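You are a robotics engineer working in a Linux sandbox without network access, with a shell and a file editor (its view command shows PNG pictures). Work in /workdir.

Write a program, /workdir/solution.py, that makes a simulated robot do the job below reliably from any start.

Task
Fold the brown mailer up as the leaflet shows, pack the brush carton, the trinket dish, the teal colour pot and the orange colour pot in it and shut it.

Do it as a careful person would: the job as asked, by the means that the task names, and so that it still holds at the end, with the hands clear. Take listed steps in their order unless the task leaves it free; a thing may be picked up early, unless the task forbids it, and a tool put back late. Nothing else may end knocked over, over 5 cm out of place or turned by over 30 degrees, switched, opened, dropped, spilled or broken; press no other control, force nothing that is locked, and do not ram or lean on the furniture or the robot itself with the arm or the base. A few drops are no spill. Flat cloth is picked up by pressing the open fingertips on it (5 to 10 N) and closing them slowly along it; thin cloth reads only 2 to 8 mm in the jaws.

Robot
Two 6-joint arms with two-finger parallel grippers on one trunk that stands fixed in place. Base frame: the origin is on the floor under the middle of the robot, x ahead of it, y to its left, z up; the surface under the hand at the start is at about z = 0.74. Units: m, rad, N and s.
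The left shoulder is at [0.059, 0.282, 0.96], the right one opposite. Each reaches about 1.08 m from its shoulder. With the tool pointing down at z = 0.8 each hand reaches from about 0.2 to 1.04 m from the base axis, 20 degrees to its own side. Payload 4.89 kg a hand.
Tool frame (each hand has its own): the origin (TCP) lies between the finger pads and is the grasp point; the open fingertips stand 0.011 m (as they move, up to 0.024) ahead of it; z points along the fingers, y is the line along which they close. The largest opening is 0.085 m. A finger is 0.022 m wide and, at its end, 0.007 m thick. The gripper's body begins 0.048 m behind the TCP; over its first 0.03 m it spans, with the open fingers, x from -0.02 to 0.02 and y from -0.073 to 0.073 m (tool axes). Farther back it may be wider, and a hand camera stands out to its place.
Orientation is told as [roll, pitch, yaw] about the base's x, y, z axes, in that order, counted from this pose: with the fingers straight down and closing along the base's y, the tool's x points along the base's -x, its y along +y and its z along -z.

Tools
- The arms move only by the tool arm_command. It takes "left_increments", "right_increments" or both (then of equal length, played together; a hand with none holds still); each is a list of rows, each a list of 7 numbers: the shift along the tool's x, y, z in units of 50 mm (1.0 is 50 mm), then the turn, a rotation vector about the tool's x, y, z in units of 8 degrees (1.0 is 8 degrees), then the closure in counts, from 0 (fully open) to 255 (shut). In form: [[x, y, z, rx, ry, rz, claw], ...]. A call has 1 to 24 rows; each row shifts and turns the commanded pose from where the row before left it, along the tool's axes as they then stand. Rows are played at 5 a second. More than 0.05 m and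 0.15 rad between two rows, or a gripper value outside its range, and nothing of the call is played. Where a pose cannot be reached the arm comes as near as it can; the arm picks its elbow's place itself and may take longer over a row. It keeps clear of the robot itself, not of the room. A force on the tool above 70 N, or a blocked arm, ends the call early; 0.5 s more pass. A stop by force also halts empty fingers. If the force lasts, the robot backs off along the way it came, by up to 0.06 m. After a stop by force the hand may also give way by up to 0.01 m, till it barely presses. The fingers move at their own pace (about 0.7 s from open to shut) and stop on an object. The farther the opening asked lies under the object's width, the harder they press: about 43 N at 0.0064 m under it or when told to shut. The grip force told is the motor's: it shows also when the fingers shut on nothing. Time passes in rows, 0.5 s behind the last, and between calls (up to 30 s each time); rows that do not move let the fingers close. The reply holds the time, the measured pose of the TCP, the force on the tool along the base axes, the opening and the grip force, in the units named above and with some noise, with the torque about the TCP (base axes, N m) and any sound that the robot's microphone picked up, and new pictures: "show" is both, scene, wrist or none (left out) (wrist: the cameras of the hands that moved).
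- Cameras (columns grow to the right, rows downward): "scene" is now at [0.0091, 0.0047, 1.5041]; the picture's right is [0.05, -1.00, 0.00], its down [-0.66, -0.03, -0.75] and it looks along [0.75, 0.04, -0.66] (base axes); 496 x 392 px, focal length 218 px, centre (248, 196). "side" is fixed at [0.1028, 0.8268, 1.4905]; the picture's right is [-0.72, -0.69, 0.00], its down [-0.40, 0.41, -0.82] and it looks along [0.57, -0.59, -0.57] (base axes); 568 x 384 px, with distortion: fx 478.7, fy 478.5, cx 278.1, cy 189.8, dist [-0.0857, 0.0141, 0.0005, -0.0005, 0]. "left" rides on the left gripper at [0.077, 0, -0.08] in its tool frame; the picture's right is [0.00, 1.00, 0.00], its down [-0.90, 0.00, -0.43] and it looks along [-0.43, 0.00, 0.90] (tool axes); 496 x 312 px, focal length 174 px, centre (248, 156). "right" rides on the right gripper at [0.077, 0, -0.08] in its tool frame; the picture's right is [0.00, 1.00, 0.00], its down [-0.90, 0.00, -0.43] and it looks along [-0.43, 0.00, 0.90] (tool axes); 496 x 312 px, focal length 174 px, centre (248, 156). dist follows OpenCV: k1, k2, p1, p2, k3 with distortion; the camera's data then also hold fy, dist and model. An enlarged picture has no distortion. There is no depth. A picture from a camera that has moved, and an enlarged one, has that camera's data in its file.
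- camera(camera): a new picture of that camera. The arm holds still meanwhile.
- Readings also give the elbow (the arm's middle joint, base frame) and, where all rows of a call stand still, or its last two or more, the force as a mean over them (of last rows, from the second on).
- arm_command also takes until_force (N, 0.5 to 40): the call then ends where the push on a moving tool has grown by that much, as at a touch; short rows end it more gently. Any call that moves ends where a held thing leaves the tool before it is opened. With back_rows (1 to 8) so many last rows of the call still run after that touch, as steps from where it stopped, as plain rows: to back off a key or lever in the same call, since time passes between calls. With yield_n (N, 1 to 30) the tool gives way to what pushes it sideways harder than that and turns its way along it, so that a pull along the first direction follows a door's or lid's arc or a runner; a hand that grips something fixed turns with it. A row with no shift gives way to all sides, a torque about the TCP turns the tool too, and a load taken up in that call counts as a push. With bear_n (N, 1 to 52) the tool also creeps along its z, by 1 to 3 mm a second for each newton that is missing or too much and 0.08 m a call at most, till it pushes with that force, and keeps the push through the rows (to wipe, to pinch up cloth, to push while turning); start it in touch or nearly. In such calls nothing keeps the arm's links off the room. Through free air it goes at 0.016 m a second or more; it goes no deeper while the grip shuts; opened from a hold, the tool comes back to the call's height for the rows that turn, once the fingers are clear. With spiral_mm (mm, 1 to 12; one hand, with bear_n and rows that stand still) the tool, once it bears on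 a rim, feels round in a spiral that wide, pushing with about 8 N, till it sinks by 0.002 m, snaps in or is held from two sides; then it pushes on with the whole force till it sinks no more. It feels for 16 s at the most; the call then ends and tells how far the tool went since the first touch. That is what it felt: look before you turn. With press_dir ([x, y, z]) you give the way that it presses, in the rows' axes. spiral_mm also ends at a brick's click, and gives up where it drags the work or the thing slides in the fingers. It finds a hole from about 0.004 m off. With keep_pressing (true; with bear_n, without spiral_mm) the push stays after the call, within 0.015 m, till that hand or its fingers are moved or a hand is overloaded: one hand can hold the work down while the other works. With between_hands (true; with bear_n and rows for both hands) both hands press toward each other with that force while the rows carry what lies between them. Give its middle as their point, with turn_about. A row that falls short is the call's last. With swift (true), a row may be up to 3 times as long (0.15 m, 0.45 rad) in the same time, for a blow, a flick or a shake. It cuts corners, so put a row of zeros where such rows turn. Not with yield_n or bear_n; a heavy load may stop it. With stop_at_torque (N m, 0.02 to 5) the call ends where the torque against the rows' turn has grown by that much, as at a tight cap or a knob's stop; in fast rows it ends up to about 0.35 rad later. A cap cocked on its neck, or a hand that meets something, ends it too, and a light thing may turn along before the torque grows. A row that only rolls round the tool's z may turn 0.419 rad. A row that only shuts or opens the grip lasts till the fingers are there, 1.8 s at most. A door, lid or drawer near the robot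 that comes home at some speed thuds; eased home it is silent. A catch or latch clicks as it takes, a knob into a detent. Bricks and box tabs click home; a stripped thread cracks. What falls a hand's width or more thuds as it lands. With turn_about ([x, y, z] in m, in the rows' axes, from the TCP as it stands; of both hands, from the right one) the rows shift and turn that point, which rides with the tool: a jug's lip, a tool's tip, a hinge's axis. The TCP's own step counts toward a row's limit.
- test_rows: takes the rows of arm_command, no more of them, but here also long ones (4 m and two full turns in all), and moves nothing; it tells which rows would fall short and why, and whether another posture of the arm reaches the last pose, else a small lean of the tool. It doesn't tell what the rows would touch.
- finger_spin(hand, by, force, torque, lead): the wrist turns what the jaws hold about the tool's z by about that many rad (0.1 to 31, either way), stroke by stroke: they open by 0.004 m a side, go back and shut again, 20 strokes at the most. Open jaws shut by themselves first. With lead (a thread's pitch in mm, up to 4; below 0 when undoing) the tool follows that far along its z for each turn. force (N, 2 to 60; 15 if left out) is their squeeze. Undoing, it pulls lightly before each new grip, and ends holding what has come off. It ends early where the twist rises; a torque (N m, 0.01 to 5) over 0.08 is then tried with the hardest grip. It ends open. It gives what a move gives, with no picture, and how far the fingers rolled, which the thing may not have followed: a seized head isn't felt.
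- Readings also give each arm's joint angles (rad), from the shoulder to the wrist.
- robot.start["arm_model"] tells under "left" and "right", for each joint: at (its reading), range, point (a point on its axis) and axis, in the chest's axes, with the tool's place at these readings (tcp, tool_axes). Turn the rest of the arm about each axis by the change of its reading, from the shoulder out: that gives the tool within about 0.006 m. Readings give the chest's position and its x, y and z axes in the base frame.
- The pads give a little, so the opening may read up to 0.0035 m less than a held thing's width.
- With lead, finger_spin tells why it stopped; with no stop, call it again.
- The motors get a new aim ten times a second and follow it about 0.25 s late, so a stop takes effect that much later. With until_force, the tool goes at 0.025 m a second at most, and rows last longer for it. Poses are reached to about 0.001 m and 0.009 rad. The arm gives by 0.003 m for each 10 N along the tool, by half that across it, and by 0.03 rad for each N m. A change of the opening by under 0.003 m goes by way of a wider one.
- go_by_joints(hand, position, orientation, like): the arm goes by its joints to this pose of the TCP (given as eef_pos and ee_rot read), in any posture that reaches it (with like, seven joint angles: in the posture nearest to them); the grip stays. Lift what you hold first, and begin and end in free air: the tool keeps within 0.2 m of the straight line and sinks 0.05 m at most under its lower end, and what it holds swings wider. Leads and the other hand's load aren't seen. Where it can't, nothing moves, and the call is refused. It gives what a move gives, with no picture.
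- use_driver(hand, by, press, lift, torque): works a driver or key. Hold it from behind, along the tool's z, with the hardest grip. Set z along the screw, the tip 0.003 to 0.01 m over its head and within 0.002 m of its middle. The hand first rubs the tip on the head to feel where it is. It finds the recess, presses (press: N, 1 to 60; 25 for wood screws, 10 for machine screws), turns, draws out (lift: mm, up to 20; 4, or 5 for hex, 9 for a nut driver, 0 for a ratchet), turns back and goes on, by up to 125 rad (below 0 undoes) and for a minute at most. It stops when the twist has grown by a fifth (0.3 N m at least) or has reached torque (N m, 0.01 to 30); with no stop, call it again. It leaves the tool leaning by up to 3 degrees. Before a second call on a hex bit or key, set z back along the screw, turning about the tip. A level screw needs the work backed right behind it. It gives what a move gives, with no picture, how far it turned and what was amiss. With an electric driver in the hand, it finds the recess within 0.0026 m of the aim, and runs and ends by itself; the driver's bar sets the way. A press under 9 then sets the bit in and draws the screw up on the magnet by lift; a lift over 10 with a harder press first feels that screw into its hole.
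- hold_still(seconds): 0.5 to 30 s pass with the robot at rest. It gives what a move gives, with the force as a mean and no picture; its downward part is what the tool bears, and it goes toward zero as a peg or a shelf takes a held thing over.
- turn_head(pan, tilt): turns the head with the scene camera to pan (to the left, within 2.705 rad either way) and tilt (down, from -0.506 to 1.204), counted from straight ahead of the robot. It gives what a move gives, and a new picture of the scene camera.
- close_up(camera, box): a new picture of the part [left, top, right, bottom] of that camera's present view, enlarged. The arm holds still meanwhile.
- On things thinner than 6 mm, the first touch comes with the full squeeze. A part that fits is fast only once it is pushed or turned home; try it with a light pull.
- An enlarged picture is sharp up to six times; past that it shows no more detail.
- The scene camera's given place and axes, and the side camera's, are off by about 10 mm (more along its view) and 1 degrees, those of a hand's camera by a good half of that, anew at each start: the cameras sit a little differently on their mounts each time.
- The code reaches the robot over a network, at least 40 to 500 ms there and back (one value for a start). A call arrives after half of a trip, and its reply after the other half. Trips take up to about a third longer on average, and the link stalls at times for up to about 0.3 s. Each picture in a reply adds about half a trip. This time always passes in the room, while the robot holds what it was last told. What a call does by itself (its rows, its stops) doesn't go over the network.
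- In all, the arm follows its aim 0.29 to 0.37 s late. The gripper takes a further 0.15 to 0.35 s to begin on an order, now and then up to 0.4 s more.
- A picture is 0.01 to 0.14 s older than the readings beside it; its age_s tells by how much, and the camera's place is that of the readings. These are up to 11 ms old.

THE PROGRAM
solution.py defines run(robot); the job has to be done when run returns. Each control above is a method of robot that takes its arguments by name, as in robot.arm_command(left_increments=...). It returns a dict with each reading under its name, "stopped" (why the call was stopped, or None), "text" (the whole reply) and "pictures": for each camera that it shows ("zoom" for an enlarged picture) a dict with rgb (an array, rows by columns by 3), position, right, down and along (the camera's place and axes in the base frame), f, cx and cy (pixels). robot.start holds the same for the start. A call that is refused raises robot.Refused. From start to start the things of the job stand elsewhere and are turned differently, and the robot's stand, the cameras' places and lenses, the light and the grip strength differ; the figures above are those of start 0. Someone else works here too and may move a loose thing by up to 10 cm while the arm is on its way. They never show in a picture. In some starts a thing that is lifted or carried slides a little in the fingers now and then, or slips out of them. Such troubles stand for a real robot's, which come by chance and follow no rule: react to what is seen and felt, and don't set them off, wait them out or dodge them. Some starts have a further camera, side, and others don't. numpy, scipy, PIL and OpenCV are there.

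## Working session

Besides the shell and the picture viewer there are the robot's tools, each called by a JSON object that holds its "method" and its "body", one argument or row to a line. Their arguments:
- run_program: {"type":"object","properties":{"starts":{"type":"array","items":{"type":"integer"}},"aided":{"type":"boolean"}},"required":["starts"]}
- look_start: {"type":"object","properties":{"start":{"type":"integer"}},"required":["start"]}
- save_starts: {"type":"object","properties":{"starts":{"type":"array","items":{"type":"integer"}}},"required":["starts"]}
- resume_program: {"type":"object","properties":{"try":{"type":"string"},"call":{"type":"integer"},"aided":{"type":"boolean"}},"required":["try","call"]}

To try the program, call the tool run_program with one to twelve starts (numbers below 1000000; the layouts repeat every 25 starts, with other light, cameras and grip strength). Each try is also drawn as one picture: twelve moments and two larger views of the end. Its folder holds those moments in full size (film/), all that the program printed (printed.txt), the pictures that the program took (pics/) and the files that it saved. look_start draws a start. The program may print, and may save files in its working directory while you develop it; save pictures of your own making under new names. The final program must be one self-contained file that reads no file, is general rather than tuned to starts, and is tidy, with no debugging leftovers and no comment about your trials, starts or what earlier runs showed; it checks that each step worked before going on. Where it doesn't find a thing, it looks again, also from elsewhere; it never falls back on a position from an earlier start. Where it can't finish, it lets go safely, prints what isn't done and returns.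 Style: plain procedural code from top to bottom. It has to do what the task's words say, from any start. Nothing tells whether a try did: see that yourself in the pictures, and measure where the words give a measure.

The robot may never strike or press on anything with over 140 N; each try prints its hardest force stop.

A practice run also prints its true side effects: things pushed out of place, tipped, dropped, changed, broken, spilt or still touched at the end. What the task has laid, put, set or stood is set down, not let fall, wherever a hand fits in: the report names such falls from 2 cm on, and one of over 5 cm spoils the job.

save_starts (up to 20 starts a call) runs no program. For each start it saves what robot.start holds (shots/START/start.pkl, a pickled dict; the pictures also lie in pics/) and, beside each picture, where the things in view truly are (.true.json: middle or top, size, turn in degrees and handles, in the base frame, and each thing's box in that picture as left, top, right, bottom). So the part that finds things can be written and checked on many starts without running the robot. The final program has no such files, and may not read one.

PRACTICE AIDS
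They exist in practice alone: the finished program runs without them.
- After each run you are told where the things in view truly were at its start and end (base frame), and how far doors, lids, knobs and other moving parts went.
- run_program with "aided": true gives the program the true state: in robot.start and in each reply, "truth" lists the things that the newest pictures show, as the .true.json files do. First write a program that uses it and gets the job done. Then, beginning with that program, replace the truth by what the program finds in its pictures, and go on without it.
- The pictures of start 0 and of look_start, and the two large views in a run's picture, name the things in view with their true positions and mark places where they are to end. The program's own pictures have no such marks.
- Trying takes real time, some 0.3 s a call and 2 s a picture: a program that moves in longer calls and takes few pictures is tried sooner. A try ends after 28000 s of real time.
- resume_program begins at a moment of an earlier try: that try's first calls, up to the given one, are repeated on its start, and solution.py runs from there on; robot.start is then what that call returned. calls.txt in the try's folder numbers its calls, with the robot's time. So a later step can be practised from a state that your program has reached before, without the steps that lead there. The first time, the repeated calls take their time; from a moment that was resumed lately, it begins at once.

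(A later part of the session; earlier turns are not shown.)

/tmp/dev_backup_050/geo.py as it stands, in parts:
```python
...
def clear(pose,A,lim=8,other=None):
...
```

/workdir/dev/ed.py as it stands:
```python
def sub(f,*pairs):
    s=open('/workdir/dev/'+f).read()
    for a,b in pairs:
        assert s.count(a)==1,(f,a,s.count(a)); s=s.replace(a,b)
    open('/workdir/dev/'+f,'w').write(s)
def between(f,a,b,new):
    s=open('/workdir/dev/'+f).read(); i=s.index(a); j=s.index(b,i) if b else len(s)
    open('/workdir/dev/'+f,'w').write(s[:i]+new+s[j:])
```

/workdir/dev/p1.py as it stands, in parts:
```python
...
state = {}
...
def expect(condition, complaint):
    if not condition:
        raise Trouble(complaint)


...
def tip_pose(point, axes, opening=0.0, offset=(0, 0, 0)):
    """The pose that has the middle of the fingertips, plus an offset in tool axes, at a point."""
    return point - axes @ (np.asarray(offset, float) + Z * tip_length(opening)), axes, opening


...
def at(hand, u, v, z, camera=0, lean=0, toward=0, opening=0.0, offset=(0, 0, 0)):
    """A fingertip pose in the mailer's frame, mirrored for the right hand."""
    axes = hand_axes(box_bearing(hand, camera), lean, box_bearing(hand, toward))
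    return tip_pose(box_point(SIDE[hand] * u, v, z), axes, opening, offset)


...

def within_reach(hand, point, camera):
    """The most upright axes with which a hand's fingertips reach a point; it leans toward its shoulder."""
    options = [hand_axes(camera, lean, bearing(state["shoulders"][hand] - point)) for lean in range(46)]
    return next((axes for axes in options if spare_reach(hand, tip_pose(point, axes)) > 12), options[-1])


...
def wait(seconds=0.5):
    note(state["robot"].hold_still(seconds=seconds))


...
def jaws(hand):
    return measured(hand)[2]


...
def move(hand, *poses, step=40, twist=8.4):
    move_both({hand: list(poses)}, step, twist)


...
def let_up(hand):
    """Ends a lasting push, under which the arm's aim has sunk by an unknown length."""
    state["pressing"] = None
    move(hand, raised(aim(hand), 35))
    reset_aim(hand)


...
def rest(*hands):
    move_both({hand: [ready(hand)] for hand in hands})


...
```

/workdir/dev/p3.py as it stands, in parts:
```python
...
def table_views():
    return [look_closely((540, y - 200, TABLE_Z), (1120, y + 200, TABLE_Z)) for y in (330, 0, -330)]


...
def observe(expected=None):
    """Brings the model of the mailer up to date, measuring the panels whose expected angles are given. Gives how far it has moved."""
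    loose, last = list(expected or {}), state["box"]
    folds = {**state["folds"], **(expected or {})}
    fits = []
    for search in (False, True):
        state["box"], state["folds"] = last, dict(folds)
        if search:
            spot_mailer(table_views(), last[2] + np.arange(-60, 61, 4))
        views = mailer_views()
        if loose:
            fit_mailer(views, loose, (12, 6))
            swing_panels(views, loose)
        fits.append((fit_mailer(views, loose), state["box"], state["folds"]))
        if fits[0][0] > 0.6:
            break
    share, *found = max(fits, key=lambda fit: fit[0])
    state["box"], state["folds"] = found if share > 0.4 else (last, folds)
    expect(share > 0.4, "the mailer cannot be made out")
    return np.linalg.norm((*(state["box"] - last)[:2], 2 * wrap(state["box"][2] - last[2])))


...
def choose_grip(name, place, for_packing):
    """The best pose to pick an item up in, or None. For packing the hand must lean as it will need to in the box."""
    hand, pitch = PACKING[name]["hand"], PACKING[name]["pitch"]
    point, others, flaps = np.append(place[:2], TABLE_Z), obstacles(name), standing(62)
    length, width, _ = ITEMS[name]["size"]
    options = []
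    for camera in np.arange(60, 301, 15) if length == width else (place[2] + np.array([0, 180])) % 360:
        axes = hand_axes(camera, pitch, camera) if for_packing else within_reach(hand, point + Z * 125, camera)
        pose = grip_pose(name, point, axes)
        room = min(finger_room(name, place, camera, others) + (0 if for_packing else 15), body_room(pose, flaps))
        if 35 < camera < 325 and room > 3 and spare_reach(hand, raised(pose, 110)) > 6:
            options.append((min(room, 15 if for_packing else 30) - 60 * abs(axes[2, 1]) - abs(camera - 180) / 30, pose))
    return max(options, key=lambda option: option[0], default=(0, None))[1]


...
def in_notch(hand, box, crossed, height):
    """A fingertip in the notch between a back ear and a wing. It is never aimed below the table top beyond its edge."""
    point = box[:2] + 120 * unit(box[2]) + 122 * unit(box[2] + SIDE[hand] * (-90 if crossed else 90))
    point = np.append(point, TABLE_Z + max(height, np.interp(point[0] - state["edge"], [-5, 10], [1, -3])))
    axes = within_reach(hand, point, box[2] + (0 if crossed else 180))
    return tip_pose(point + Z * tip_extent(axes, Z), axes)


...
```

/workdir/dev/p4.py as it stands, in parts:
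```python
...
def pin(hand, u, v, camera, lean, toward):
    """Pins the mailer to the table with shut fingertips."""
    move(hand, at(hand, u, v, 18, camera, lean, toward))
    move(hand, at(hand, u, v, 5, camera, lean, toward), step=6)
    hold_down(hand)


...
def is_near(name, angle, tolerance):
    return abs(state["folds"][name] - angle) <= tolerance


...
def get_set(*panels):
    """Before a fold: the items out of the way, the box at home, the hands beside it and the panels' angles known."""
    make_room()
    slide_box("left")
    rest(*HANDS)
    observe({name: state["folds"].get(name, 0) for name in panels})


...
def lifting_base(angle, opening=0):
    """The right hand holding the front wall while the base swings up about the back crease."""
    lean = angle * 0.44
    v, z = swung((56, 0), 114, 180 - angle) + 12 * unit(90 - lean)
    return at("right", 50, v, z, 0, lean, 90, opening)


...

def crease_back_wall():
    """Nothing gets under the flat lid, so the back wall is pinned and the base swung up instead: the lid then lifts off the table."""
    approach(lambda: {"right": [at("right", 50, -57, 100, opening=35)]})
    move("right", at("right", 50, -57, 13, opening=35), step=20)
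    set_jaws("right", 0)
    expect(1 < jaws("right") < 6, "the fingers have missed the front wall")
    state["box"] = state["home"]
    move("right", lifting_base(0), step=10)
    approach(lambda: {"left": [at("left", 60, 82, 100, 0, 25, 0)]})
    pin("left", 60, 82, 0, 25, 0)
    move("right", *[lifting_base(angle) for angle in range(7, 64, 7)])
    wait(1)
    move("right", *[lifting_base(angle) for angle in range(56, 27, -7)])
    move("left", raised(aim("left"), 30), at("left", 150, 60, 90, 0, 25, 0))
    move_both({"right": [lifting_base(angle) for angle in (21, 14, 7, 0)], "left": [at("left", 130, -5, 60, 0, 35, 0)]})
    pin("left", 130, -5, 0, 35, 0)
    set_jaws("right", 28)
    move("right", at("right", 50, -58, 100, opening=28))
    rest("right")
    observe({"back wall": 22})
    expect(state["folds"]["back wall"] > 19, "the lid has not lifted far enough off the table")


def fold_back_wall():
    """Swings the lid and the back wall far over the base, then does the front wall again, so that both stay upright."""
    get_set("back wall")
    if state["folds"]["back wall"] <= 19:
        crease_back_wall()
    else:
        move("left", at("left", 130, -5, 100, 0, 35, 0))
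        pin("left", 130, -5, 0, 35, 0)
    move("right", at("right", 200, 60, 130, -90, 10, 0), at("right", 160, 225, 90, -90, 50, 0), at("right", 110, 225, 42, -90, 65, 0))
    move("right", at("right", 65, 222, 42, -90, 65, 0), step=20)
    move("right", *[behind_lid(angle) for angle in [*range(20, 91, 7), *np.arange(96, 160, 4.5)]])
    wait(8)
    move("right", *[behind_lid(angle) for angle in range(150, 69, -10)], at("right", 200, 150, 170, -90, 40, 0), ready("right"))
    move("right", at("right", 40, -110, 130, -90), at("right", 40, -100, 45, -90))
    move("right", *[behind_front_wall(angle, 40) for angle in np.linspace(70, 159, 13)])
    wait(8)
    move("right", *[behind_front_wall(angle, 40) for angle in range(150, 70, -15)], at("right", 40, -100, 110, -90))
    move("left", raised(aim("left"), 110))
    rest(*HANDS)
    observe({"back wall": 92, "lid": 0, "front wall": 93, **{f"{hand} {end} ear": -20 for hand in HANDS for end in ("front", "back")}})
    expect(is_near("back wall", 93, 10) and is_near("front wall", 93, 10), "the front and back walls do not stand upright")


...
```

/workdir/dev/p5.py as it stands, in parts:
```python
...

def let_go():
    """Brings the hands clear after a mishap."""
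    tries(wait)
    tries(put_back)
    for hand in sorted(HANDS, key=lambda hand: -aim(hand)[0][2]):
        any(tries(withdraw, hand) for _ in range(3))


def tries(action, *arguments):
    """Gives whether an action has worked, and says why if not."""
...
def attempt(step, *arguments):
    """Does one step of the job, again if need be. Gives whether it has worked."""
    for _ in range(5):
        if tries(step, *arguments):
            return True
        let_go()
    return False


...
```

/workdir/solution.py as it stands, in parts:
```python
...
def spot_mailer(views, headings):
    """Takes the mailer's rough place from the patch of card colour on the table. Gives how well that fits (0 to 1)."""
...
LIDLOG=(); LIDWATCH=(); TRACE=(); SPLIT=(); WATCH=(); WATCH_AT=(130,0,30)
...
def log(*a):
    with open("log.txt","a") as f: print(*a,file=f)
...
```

View /workdir/view/m.png

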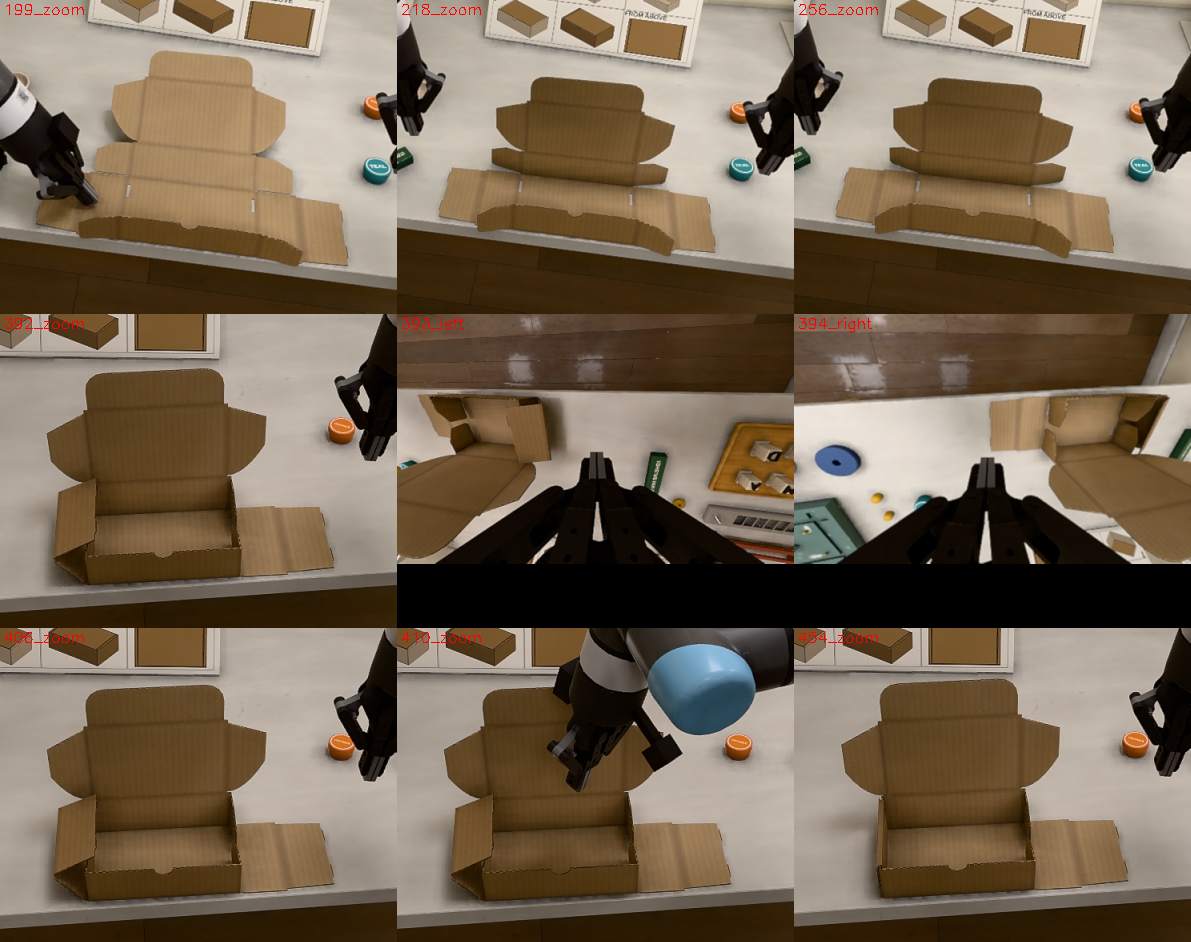

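```bash
cd /workdir/dev && cat > /tmp/e.py <<'E'
exec(open('/workdir/dev/ed.py').read())
sub('p1.py',('''def within_reach(hand, point, camera):
    """The most upright axes with which a hand's fingertips reach a point; it leans toward its shoulder."""''','''def within_reach(hand, point, camera, spare):
    """The most upright axes with which a hand's fingertips reach a point with a length to spare; it leans toward its shoulder."""'''),
 ("tip_pose(point, axes)) > 12), options[-1])","tip_pose(point, axes)) > spare), options[-1])"))
sub('p3.py',("within_reach(hand, point + Z * 125, camera)","within_reach(hand, point + Z * 125, camera, 12)"),
 ("(0 if crossed else 180))","(0 if crossed else 180), 32)"),
 ("spot_mailer(table_views(), last[2] + np.arange(-60, 61, 4))","spot_mailer(table_views(), last[2] + (np.arange(-60, 61, 4) if folds else np.arange(-180, 180, 4)))"))
sub('p4.py',('''def crease_back_wall():
''','''def crease_back_wall(swing):
'''),
('''    expect(1 < jaws("right") < 6, "the fingers have missed the front wall")
    state["box"] = state["home"]
''','''    expect(1 < jaws("right") < 6, "the fingers have missed the front wall")
    if state["pressing"]:
        let_up("left")
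    state["box"] = state["home"]
'''),
('''    move("right", *[lifting_base(angle) for angle in range(7, 64, 7)])
    wait(1)
    move("right", *[lifting_base(angle) for angle in range(56, 27, -7)])
''','''    state["folds"]["back wall"] = 22
    move("right", *[lifting_base(angle) for angle in range(7, swing + 1, 7)])
    wait(1)
    move("right", *[lifting_base(angle) for angle in range(swing - 7, 27, -7)])
'''),
('''    observe({"back wall": 22})
    expect(state["folds"]["back wall"] > 19, "the lid has not lifted far enough off the table")
''','''    observe({"back wall": 22})
'''),
('''    """Swings the lid and the back wall far over the base, then does the front wall again, so that both stay upright."""
    get_set("back wall")
    if state["folds"]["back wall"] <= 19:
        crease_back_wall()
    else:
        move("left", at("left", 130, -5, 100, 0, 35, 0))
        pin("left", 130, -5, 0, 35, 0)
''','''    """Swings the lid and the back wall far over the base, then does the front wall again, so that both stay upright.

    A slightly creased blank rocks over onto its lid unless it is held, so it is pinned before it is looked at.
    """
    if not 8 < state["folds"].get("back wall", 0) < 50:
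        get_set("back wall")
    if state["folds"]["back wall"] > 8:
        move("left", at("left", 150, -5, 120, 0, 35, 0), at("left", 130, -5, 50, 0, 35, 0))
        pin("left", 130, -5, 0, 35, 0)
        rest("right")
        observe({"back wall": state["folds"]["back wall"]})
    for swing in (63, 70, 77):
        if state["folds"]["back wall"] <= 19:
            crease_back_wall(swing)
    expect(state["folds"]["back wall"] > 19, "the lid has not lifted far enough off the table")
'''),
('is_near("front wall", 93, 10), "the front and back','is_near("front wall", 91, 12), "the front and back'))
sub('p5.py',('''    """Does one step of the job, again if need be. Gives whether it has worked."""''','''    """Does one step of the job, again if need be, after a fresh look with the hands clear. Gives whether it has worked."""'''),
('''        let_go()
    return False''','''        let_go()
        tries(observe)
    return False'''))
E
python /tmp/e.py; cd /workdir; dev/build.sh 6 && cat >> solution.py <<'E'
_note=note
def note(r):
    if r.get("stopped") and "held" not in r["stopped"] or "short" in r.get("text",""): log(r["text"][:700])
    return _note(r)
TRACE=("steer",); LIDLOG=("crease_back_wall",)
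E
python -m pyflakes solution.py | head
```

```text
python3.13: No module named pyflakes
```

{"method": "run_program", "body": {
  "starts": [20,21,13],
  "aided": true
}}

```text
start 20: the program ran to its end; ended at 198 s after 146 calls; force stops 0; side effects: none; picture: runs/098_start20/film.png
truly, at the start (base frame, m): brown mailer middle [0.87, -0.004, 0.741], turned 61.0 degrees; brush carton middle [0.856, 0.34, 0.749], turned 159.0 degrees; brown mailer inside top [0.867, -0.002, 0.742], turned 61.0 degrees; trinket dish middle [0.82, 0.246, 0.75], turned 45.0 degrees; colour pot middle [1.019, -0.293, 0.75], turned 148.0 degrees; colour pot middle [0.952, -0.299, 0.75], turned -118.0 degrees; brown mailer tuck flap middle [0.658, 0.116, 0.741], turned to -0.0 degrees (shut 90.0, open 0.0); brown mailer right lid wing middle [0.775, 0.167, 0.741], turned to 0.0 degrees (shut 90.0, open 0.0); brown mailer lid middle [0.727, 0.077, 0.741], turned to -0.0 degrees (shut 90.0, open 0.0); letter d block middle [0.78, 0.505, 0.76], turned 94.0 degrees; letter e block middle [0.78, 0.555, 0.76], turned -93.0 degrees; brown mailer left lid wing middle [0.674, -0.011, 0.741], turned to 0.0 degrees (shut 90.0, open 0.0); brown mailer right back ear middle [0.855, 0.134, 0.741], turned to 0.0 degrees (shut 90.0, open 0.0); letter a block middle [0.84, 0.505, 0.76], turned -85.0 degrees; brown mailer back wall middle [0.798, 0.037, 0.741], turned to -0.0 degrees (shut 90.0, open 0.0)
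truly, at the end (base frame, m): brown mailer middle [0.845, -0.051, 0.741], turned 4.0 degrees; brush carton middle [0.856, 0.34, 0.749], turned 159.0 degrees; brown mailer inside top [0.844, -0.047, 0.742], turned 4.0 degrees; trinket dish middle [0.745, 0.321, 0.75], turned 43.0 degrees; colour pot middle [1.019, -0.293, 0.75], turned 148.0 degrees; colour pot middle [0.952, -0.299, 0.75], turned -118.0 degrees; brown mailer right back ear middle [0.951, 0.038, 0.741], turned to 0.0 degrees (shut 90.0, open 0.0); brown mailer left lid wing middle [0.73, 0.108, 0.741], turned to -0.1 degrees (shut 90.0, open 0.0); brown mailer right lid wing middle [0.935, 0.123, 0.741], turned to -0.0 degrees (shut 90.0, open 0.0); brown mailer left back ear middle [0.726, 0.022, 0.741], turned to 0.1 degrees (shut 90.0, open 0.0); brown mailer back wall middle [0.839, 0.032, 0.741], turned to -0.0 degrees (shut 90.0, open 0.0); brown mailer right outer wall middle [0.962, -0.042, 0.741], turned to 0.0 degrees (shut 90.0, open 0.0); brown mailer lid middle [0.833, 0.114, 0.741], turned to 0.1 degrees (shut 90.0, open 0.0); brown mailer right wall top middle [0.991, -0.04, 0.741], turned to -0.0 degrees (shut 90.0, open 0.0); brown mailer left outer wall middle [0.727, -0.059, 0.741], turned to 0.0 degrees (shut 90.0, open 0.0); brown mailer left wall top middle [0.698, -0.061, 0.741], turned to -0.0 degrees (shut 90.0, open 0.0)
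truly, parts that move: brown mailer tuck flap turns from 90 (shut) to 0 (open) degrees: -0 at the start, -0 to 0.1 on the way, 0.1 at the end; brown mailer right lid wing turns from 90 (shut) to 0 (open) degrees: 0 at the start, 0 to 0.1 on the way, -0 at the end; brown mailer lid turns from 90 (shut) to 0 (open) degrees: -0 at the start, -0 to 0.1 on the way, 0.1 at the end; brown mailer left lid wing turns from 90 (shut) to 0 (open) degrees: 0 at the start, -0.2 to 0 on the way, -0.1 at the end; brown mailer right back ear turns from 90 (shut) to 0 (open) degrees: 0 at the start, 0 to 0 on the way, 0 at the end; brown mailer back wall turns from 90 (shut) to 0 (open) degrees: -0 at the start, -0.1 to -0 on the way, -0 at the end; brown mailer left back ear turns from 90 (shut) to 0 (open) degrees: 0 at the start, 0 to 0.1 on the way, 0.1 at the end; brown mailer left outer wall turns from 90 (shut) to 0 (open) degrees: -0 at the start, -0 to -0 on the way, 0 at the end
bring_home: stopped in row 2 (left hand): the arm was blocked (hand on something outside); the commanded pose is now the measured one
move: a pose is out of reach
bring_home: stopped in row 1 (left hand): the arm was blocked (hand on something outside); the commanded pose is now the measured one
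move: a pose is out of reach
bring_home: stopped in row 1 (left hand): the arm was blocked (hand on something outside); the commanded pose is now the measured one
move: a pose is out of reach
TROUBLE stopped in row 2 (left hand): the arm was blocked (hand on something outside); the commanded pose is now the measured one

start 21: the program ran to its end; ended at 308 s after 187 calls; force stops 0; side effects: none; picture: runs/098_start21/film.png
truly, at the start (base frame, m): brown mailer middle [0.859, 0.003, 0.741], turned 103.0 degrees; brush carton middle [0.8, 0.269, 0.749], turned 176.0 degrees; brown mailer inside top [0.855, 0.003, 0.742], turned 103.0 degrees; trinket dish middle [0.937, 0.274, 0.75], turned 105.0 degrees; colour pot middle [0.95, -0.322, 0.75], turned 138.0 degrees; colour pot middle [0.876, -0.314, 0.75], turned 176.0 degrees; brown mailer right lid wing middle [0.673, 0.066, 0.741], turned to 0.0 degrees (shut 90.0, open 0.0); brown mailer left lid wing middle [0.719, -0.134, 0.741], turned to 0.0 degrees (shut 90.0, open 0.0); brown mailer right back ear middle [0.754, 0.095, 0.741], turned to 0.0 degrees (shut 90.0, open 0.0); letter d block middle [0.73, 0.455, 0.76], turned 94.0 degrees; brown mailer tuck flap middle [0.621, -0.051, 0.741], turned to -0.0 degrees (shut 90.0, open 0.0); brown mailer right inner wall middle [0.819, 0.175, 0.741], turned to 0.0 degrees (shut 90.0, open 0.0); brown mailer right wall top middle [0.826, 0.147, 0.741], turned to 0.0 degrees (shut 90.0, open 0.0); brown mailer lid middle [0.698, -0.034, 0.741], turned to -0.0 degrees (shut 90.0, open 0.0); brown mailer left back ear middle [0.805, -0.125, 0.741], turned to 0.0 degrees (shut 90.0, open 0.0); letter a block middle [0.79, 0.455, 0.76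], turned -85.0 degrees
truly, at the end (base frame, m): brown mailer middle [0.707, -0.029, 0.741], turned -89.0 degrees; brush carton middle [0.8, 0.269, 0.749], turned 176.0 degrees; brown mailer inside top [0.711, -0.029, 0.742], turned -89.0 degrees; trinket dish middle [0.937, 0.274, 0.75], turned 105.0 degrees; colour pot middle [0.95, -0.322, 0.75], turned 138.0 degrees; colour pot middle [0.876, -0.314, 0.75], turned 176.0 degrees; brown mailer left lid wing middle [0.754, 0.075, 0.852], turned to 0.5 degrees (shut 90.0, open 0.0); brown mailer right lid wing middle [0.756, -0.131, 0.852], turned to 0.0 degrees (shut 90.0, open 0.0); brown mailer right inner wall middle [0.71, -0.205, 0.741], turned to -0.0 degrees (shut 90.0, open 0.0); brown mailer left inner wall middle [0.705, 0.147, 0.742], turned to 0.2 degrees (shut 90.0, open 0.0); brown mailer right wall top middle [0.709, -0.176, 0.741], turned to -0.0 degrees (shut 90.0, open 0.0); brown mailer right front ear middle [0.645, -0.141, 0.767], turned to -22.1 degrees (shut 90.0, open 0.0); brown mailer left front ear middle [0.642, 0.082, 0.767], turned to -22.1 degrees (shut 90.0, open 0.0); brown mailer left wall top middle [0.705, 0.119, 0.741], turned to 1.3 degrees (shut 90.0, open 0.0); brown mailer right outer wall middle [0.709, -0.147, 0.741], turned to 0.1 degrees (shut 90.0, open 0.0); brown mailer left outer wall middle [0.706, 0.089, 0.741], turned to -0.0 degrees (shut 90.0, open 0.0)
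truly, parts that move: brown mailer right lid wing turns from 90 (shut) to 0 (open) degrees: 0 at the start, -0.3 to 0 on the way, 0 at the end; brown mailer left lid wing turns from 90 (shut) to 0 (open) degrees: 0 at the start, 0 to 1.1 on the way, 0.5 at the end; brown mailer right back ear turns from 90 (shut) to 0 (open) degrees: 0 at the start, -47.6 to 0.2 on the way, -47.6 at the end; brown mailer tuck flap turns from 90 (shut) to 0 (open) degrees: -0 at the start, -0 to 0.3 on the way, 0.2 at the end; brown mailer right inner wall turns from 90 (shut) to 0 (open) degrees: 0 at the start, 0 to 0 on the way, -0 at the end; brown mailer right wall top turns from 90 (shut) to 0 (open) degrees: 0 at the start, 0 to 0 on the way, -0 at the end; brown mailer lid turns from 90 (shut) to 0 (open) degrees: -0 at the start, -3.3 to 2.3 on the way, 0.7 at the end; brown mailer left back ear turns from 90 (shut) to 0 (open) degrees: 0 at the start, -47.6 to 1.4 on the way, -23.1 at the end

start 13: the program ran to its end; ended at 291 s after 211 calls; force stops 0; side effects: none; picture: runs/098_start13/film.png
truly, at the start (base frame, m): brown mailer middle [0.889, -0.032, 0.741], turned 69.0 degrees; brush carton middle [0.787, 0.274, 0.749], turned 131.0 degrees; brown mailer inside top [0.885, -0.031, 0.742], turned 69.0 degrees; trinket dish middle [0.914, 0.277, 0.75], turned 149.0 degrees; colour pot middle [0.807, -0.336, 0.75], turned 6.0 degrees; colour pot middle [0.818, -0.268, 0.75], turned 56.0 degrees; brown mailer tuck flap middle [0.661, 0.054, 0.741], turned to -0.0 degrees (shut 90.0, open 0.0); brown mailer right lid wing middle [0.769, 0.123, 0.741], turned to 0.0 degrees (shut 90.0, open 0.0); brown mailer lid middle [0.735, 0.026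, 0.741], turned to -0.0 degrees (shut 90.0, open 0.0); brown mailer left lid wing middle [0.696, -0.069, 0.741], turned to 0.0 degrees (shut 90.0, open 0.0); pouring collar middle [0.69, -0.45, 0.746], turned -90.0 degrees; brown mailer left back ear middle [0.773, -0.109, 0.741], turned to 0.0 degrees (shut 90.0, open 0.0); brown mailer left inner wall middle [0.826, -0.197, 0.741], turned to 0.0 degrees (shut 90.0, open 0.0); mould key middle [0.785, -0.423, 0.748], turned -90.0 degrees; brown mailer left wall top middle [0.837, -0.17, 0.741], turned to 0.0 degrees (shut 90.0, open 0.0); brown mailer right back ear middle [0.853, 0.102, 0.741], turned to 0.0 degrees (shut 90.0, open 0.0)
truly, at the end (base frame, m): brown mailer middle [0.655, 0.0, 0.741], turned -89.0 degrees; brush carton middle [0.736, 0.299, 0.749], turned 180.0 degrees; brown mailer inside top [0.659, 0.0, 0.742], turned -89.0 degrees; trinket dish middle [0.914, 0.277, 0.75], turned 149.0 degrees; colour pot middle [0.807, -0.336, 0.75], turned 6.0 degrees; colour pot middle [0.818, -0.268, 0.75], turned 56.0 degrees; brown mailer left lid wing middle [0.699, 0.103, 0.851], turned to 0.5 degrees (shut 90.0, open 0.0); brown mailer right lid wing middle [0.703, -0.102, 0.851], turned to 0.1 degrees (shut 90.0, open 0.0); brown mailer right inner wall middle [0.658, -0.176, 0.741], turned to -0.0 degrees (shut 90.0, open 0.0); brown mailer left inner wall middle [0.652, 0.176, 0.742], turned to 0.1 degrees (shut 90.0, open 0.0); brown mailer right front ear middle [0.593, -0.113, 0.767], turned to -21.4 degrees (shut 90.0, open 0.0); brown mailer right wall top middle [0.657, -0.148, 0.741], turned to -0.0 degrees (shut 90.0, open 0.0); brown mailer left wall top middle [0.652, 0.147, 0.741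], turned to 1.3 degrees (shut 90.0, open 0.0); brown mailer left front ear middle [0.589, 0.11, 0.767], turned to -21.4 degrees (shut 90.0, open 0.0); brown mailer right outer wall middle [0.657, -0.118, 0.741], turned to 0.1 degrees (shut 90.0, open 0.0); brown mailer left outer wall middle [0.653, 0.118, 0.741], turned to -0.0 degrees (shut 90.0, open 0.0)
truly, parts that move: brown mailer tuck flap turns from 90 (shut) to 0 (open) degrees: -0 at the start, -0 to 0.5 on the way, 0.4 at the end; brown mailer right lid wing turns from 90 (shut) to 0 (open) degrees: 0 at the start, 0 to 0.1 on the way, 0.1 at the end; brown mailer lid turns from 90 (shut) to 0 (open) degrees: -0 at the start, -3.9 to 2.6 on the way, 0.6 at the end; brown mailer left lid wing turns from 90 (shut) to 0 (open) degrees: 0 at the start, -0.4 to 1.1 on the way, 0.5 at the end; brown mailer left back ear turns from 90 (shut) to 0 (open) degrees: 0 at the start, -52.3 to 1.4 on the way, -25.8 at the end; brown mailer left inner wall turns from 90 (shut) to 0 (open) degrees: 0 at the start, 0 to 0.1 on the way, 0.1 at the end; brown mailer left wall top turns from 90 (shut) to 0 (open) degrees: 0 at the start, 0 to 1.7 on the way, 1.3 at the end; brown mailer right back ear turns from 90 (shut) to 0 (open) degrees: 0 at the start, -52.3 to 0.1 on the way, -52.3 at the end
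```

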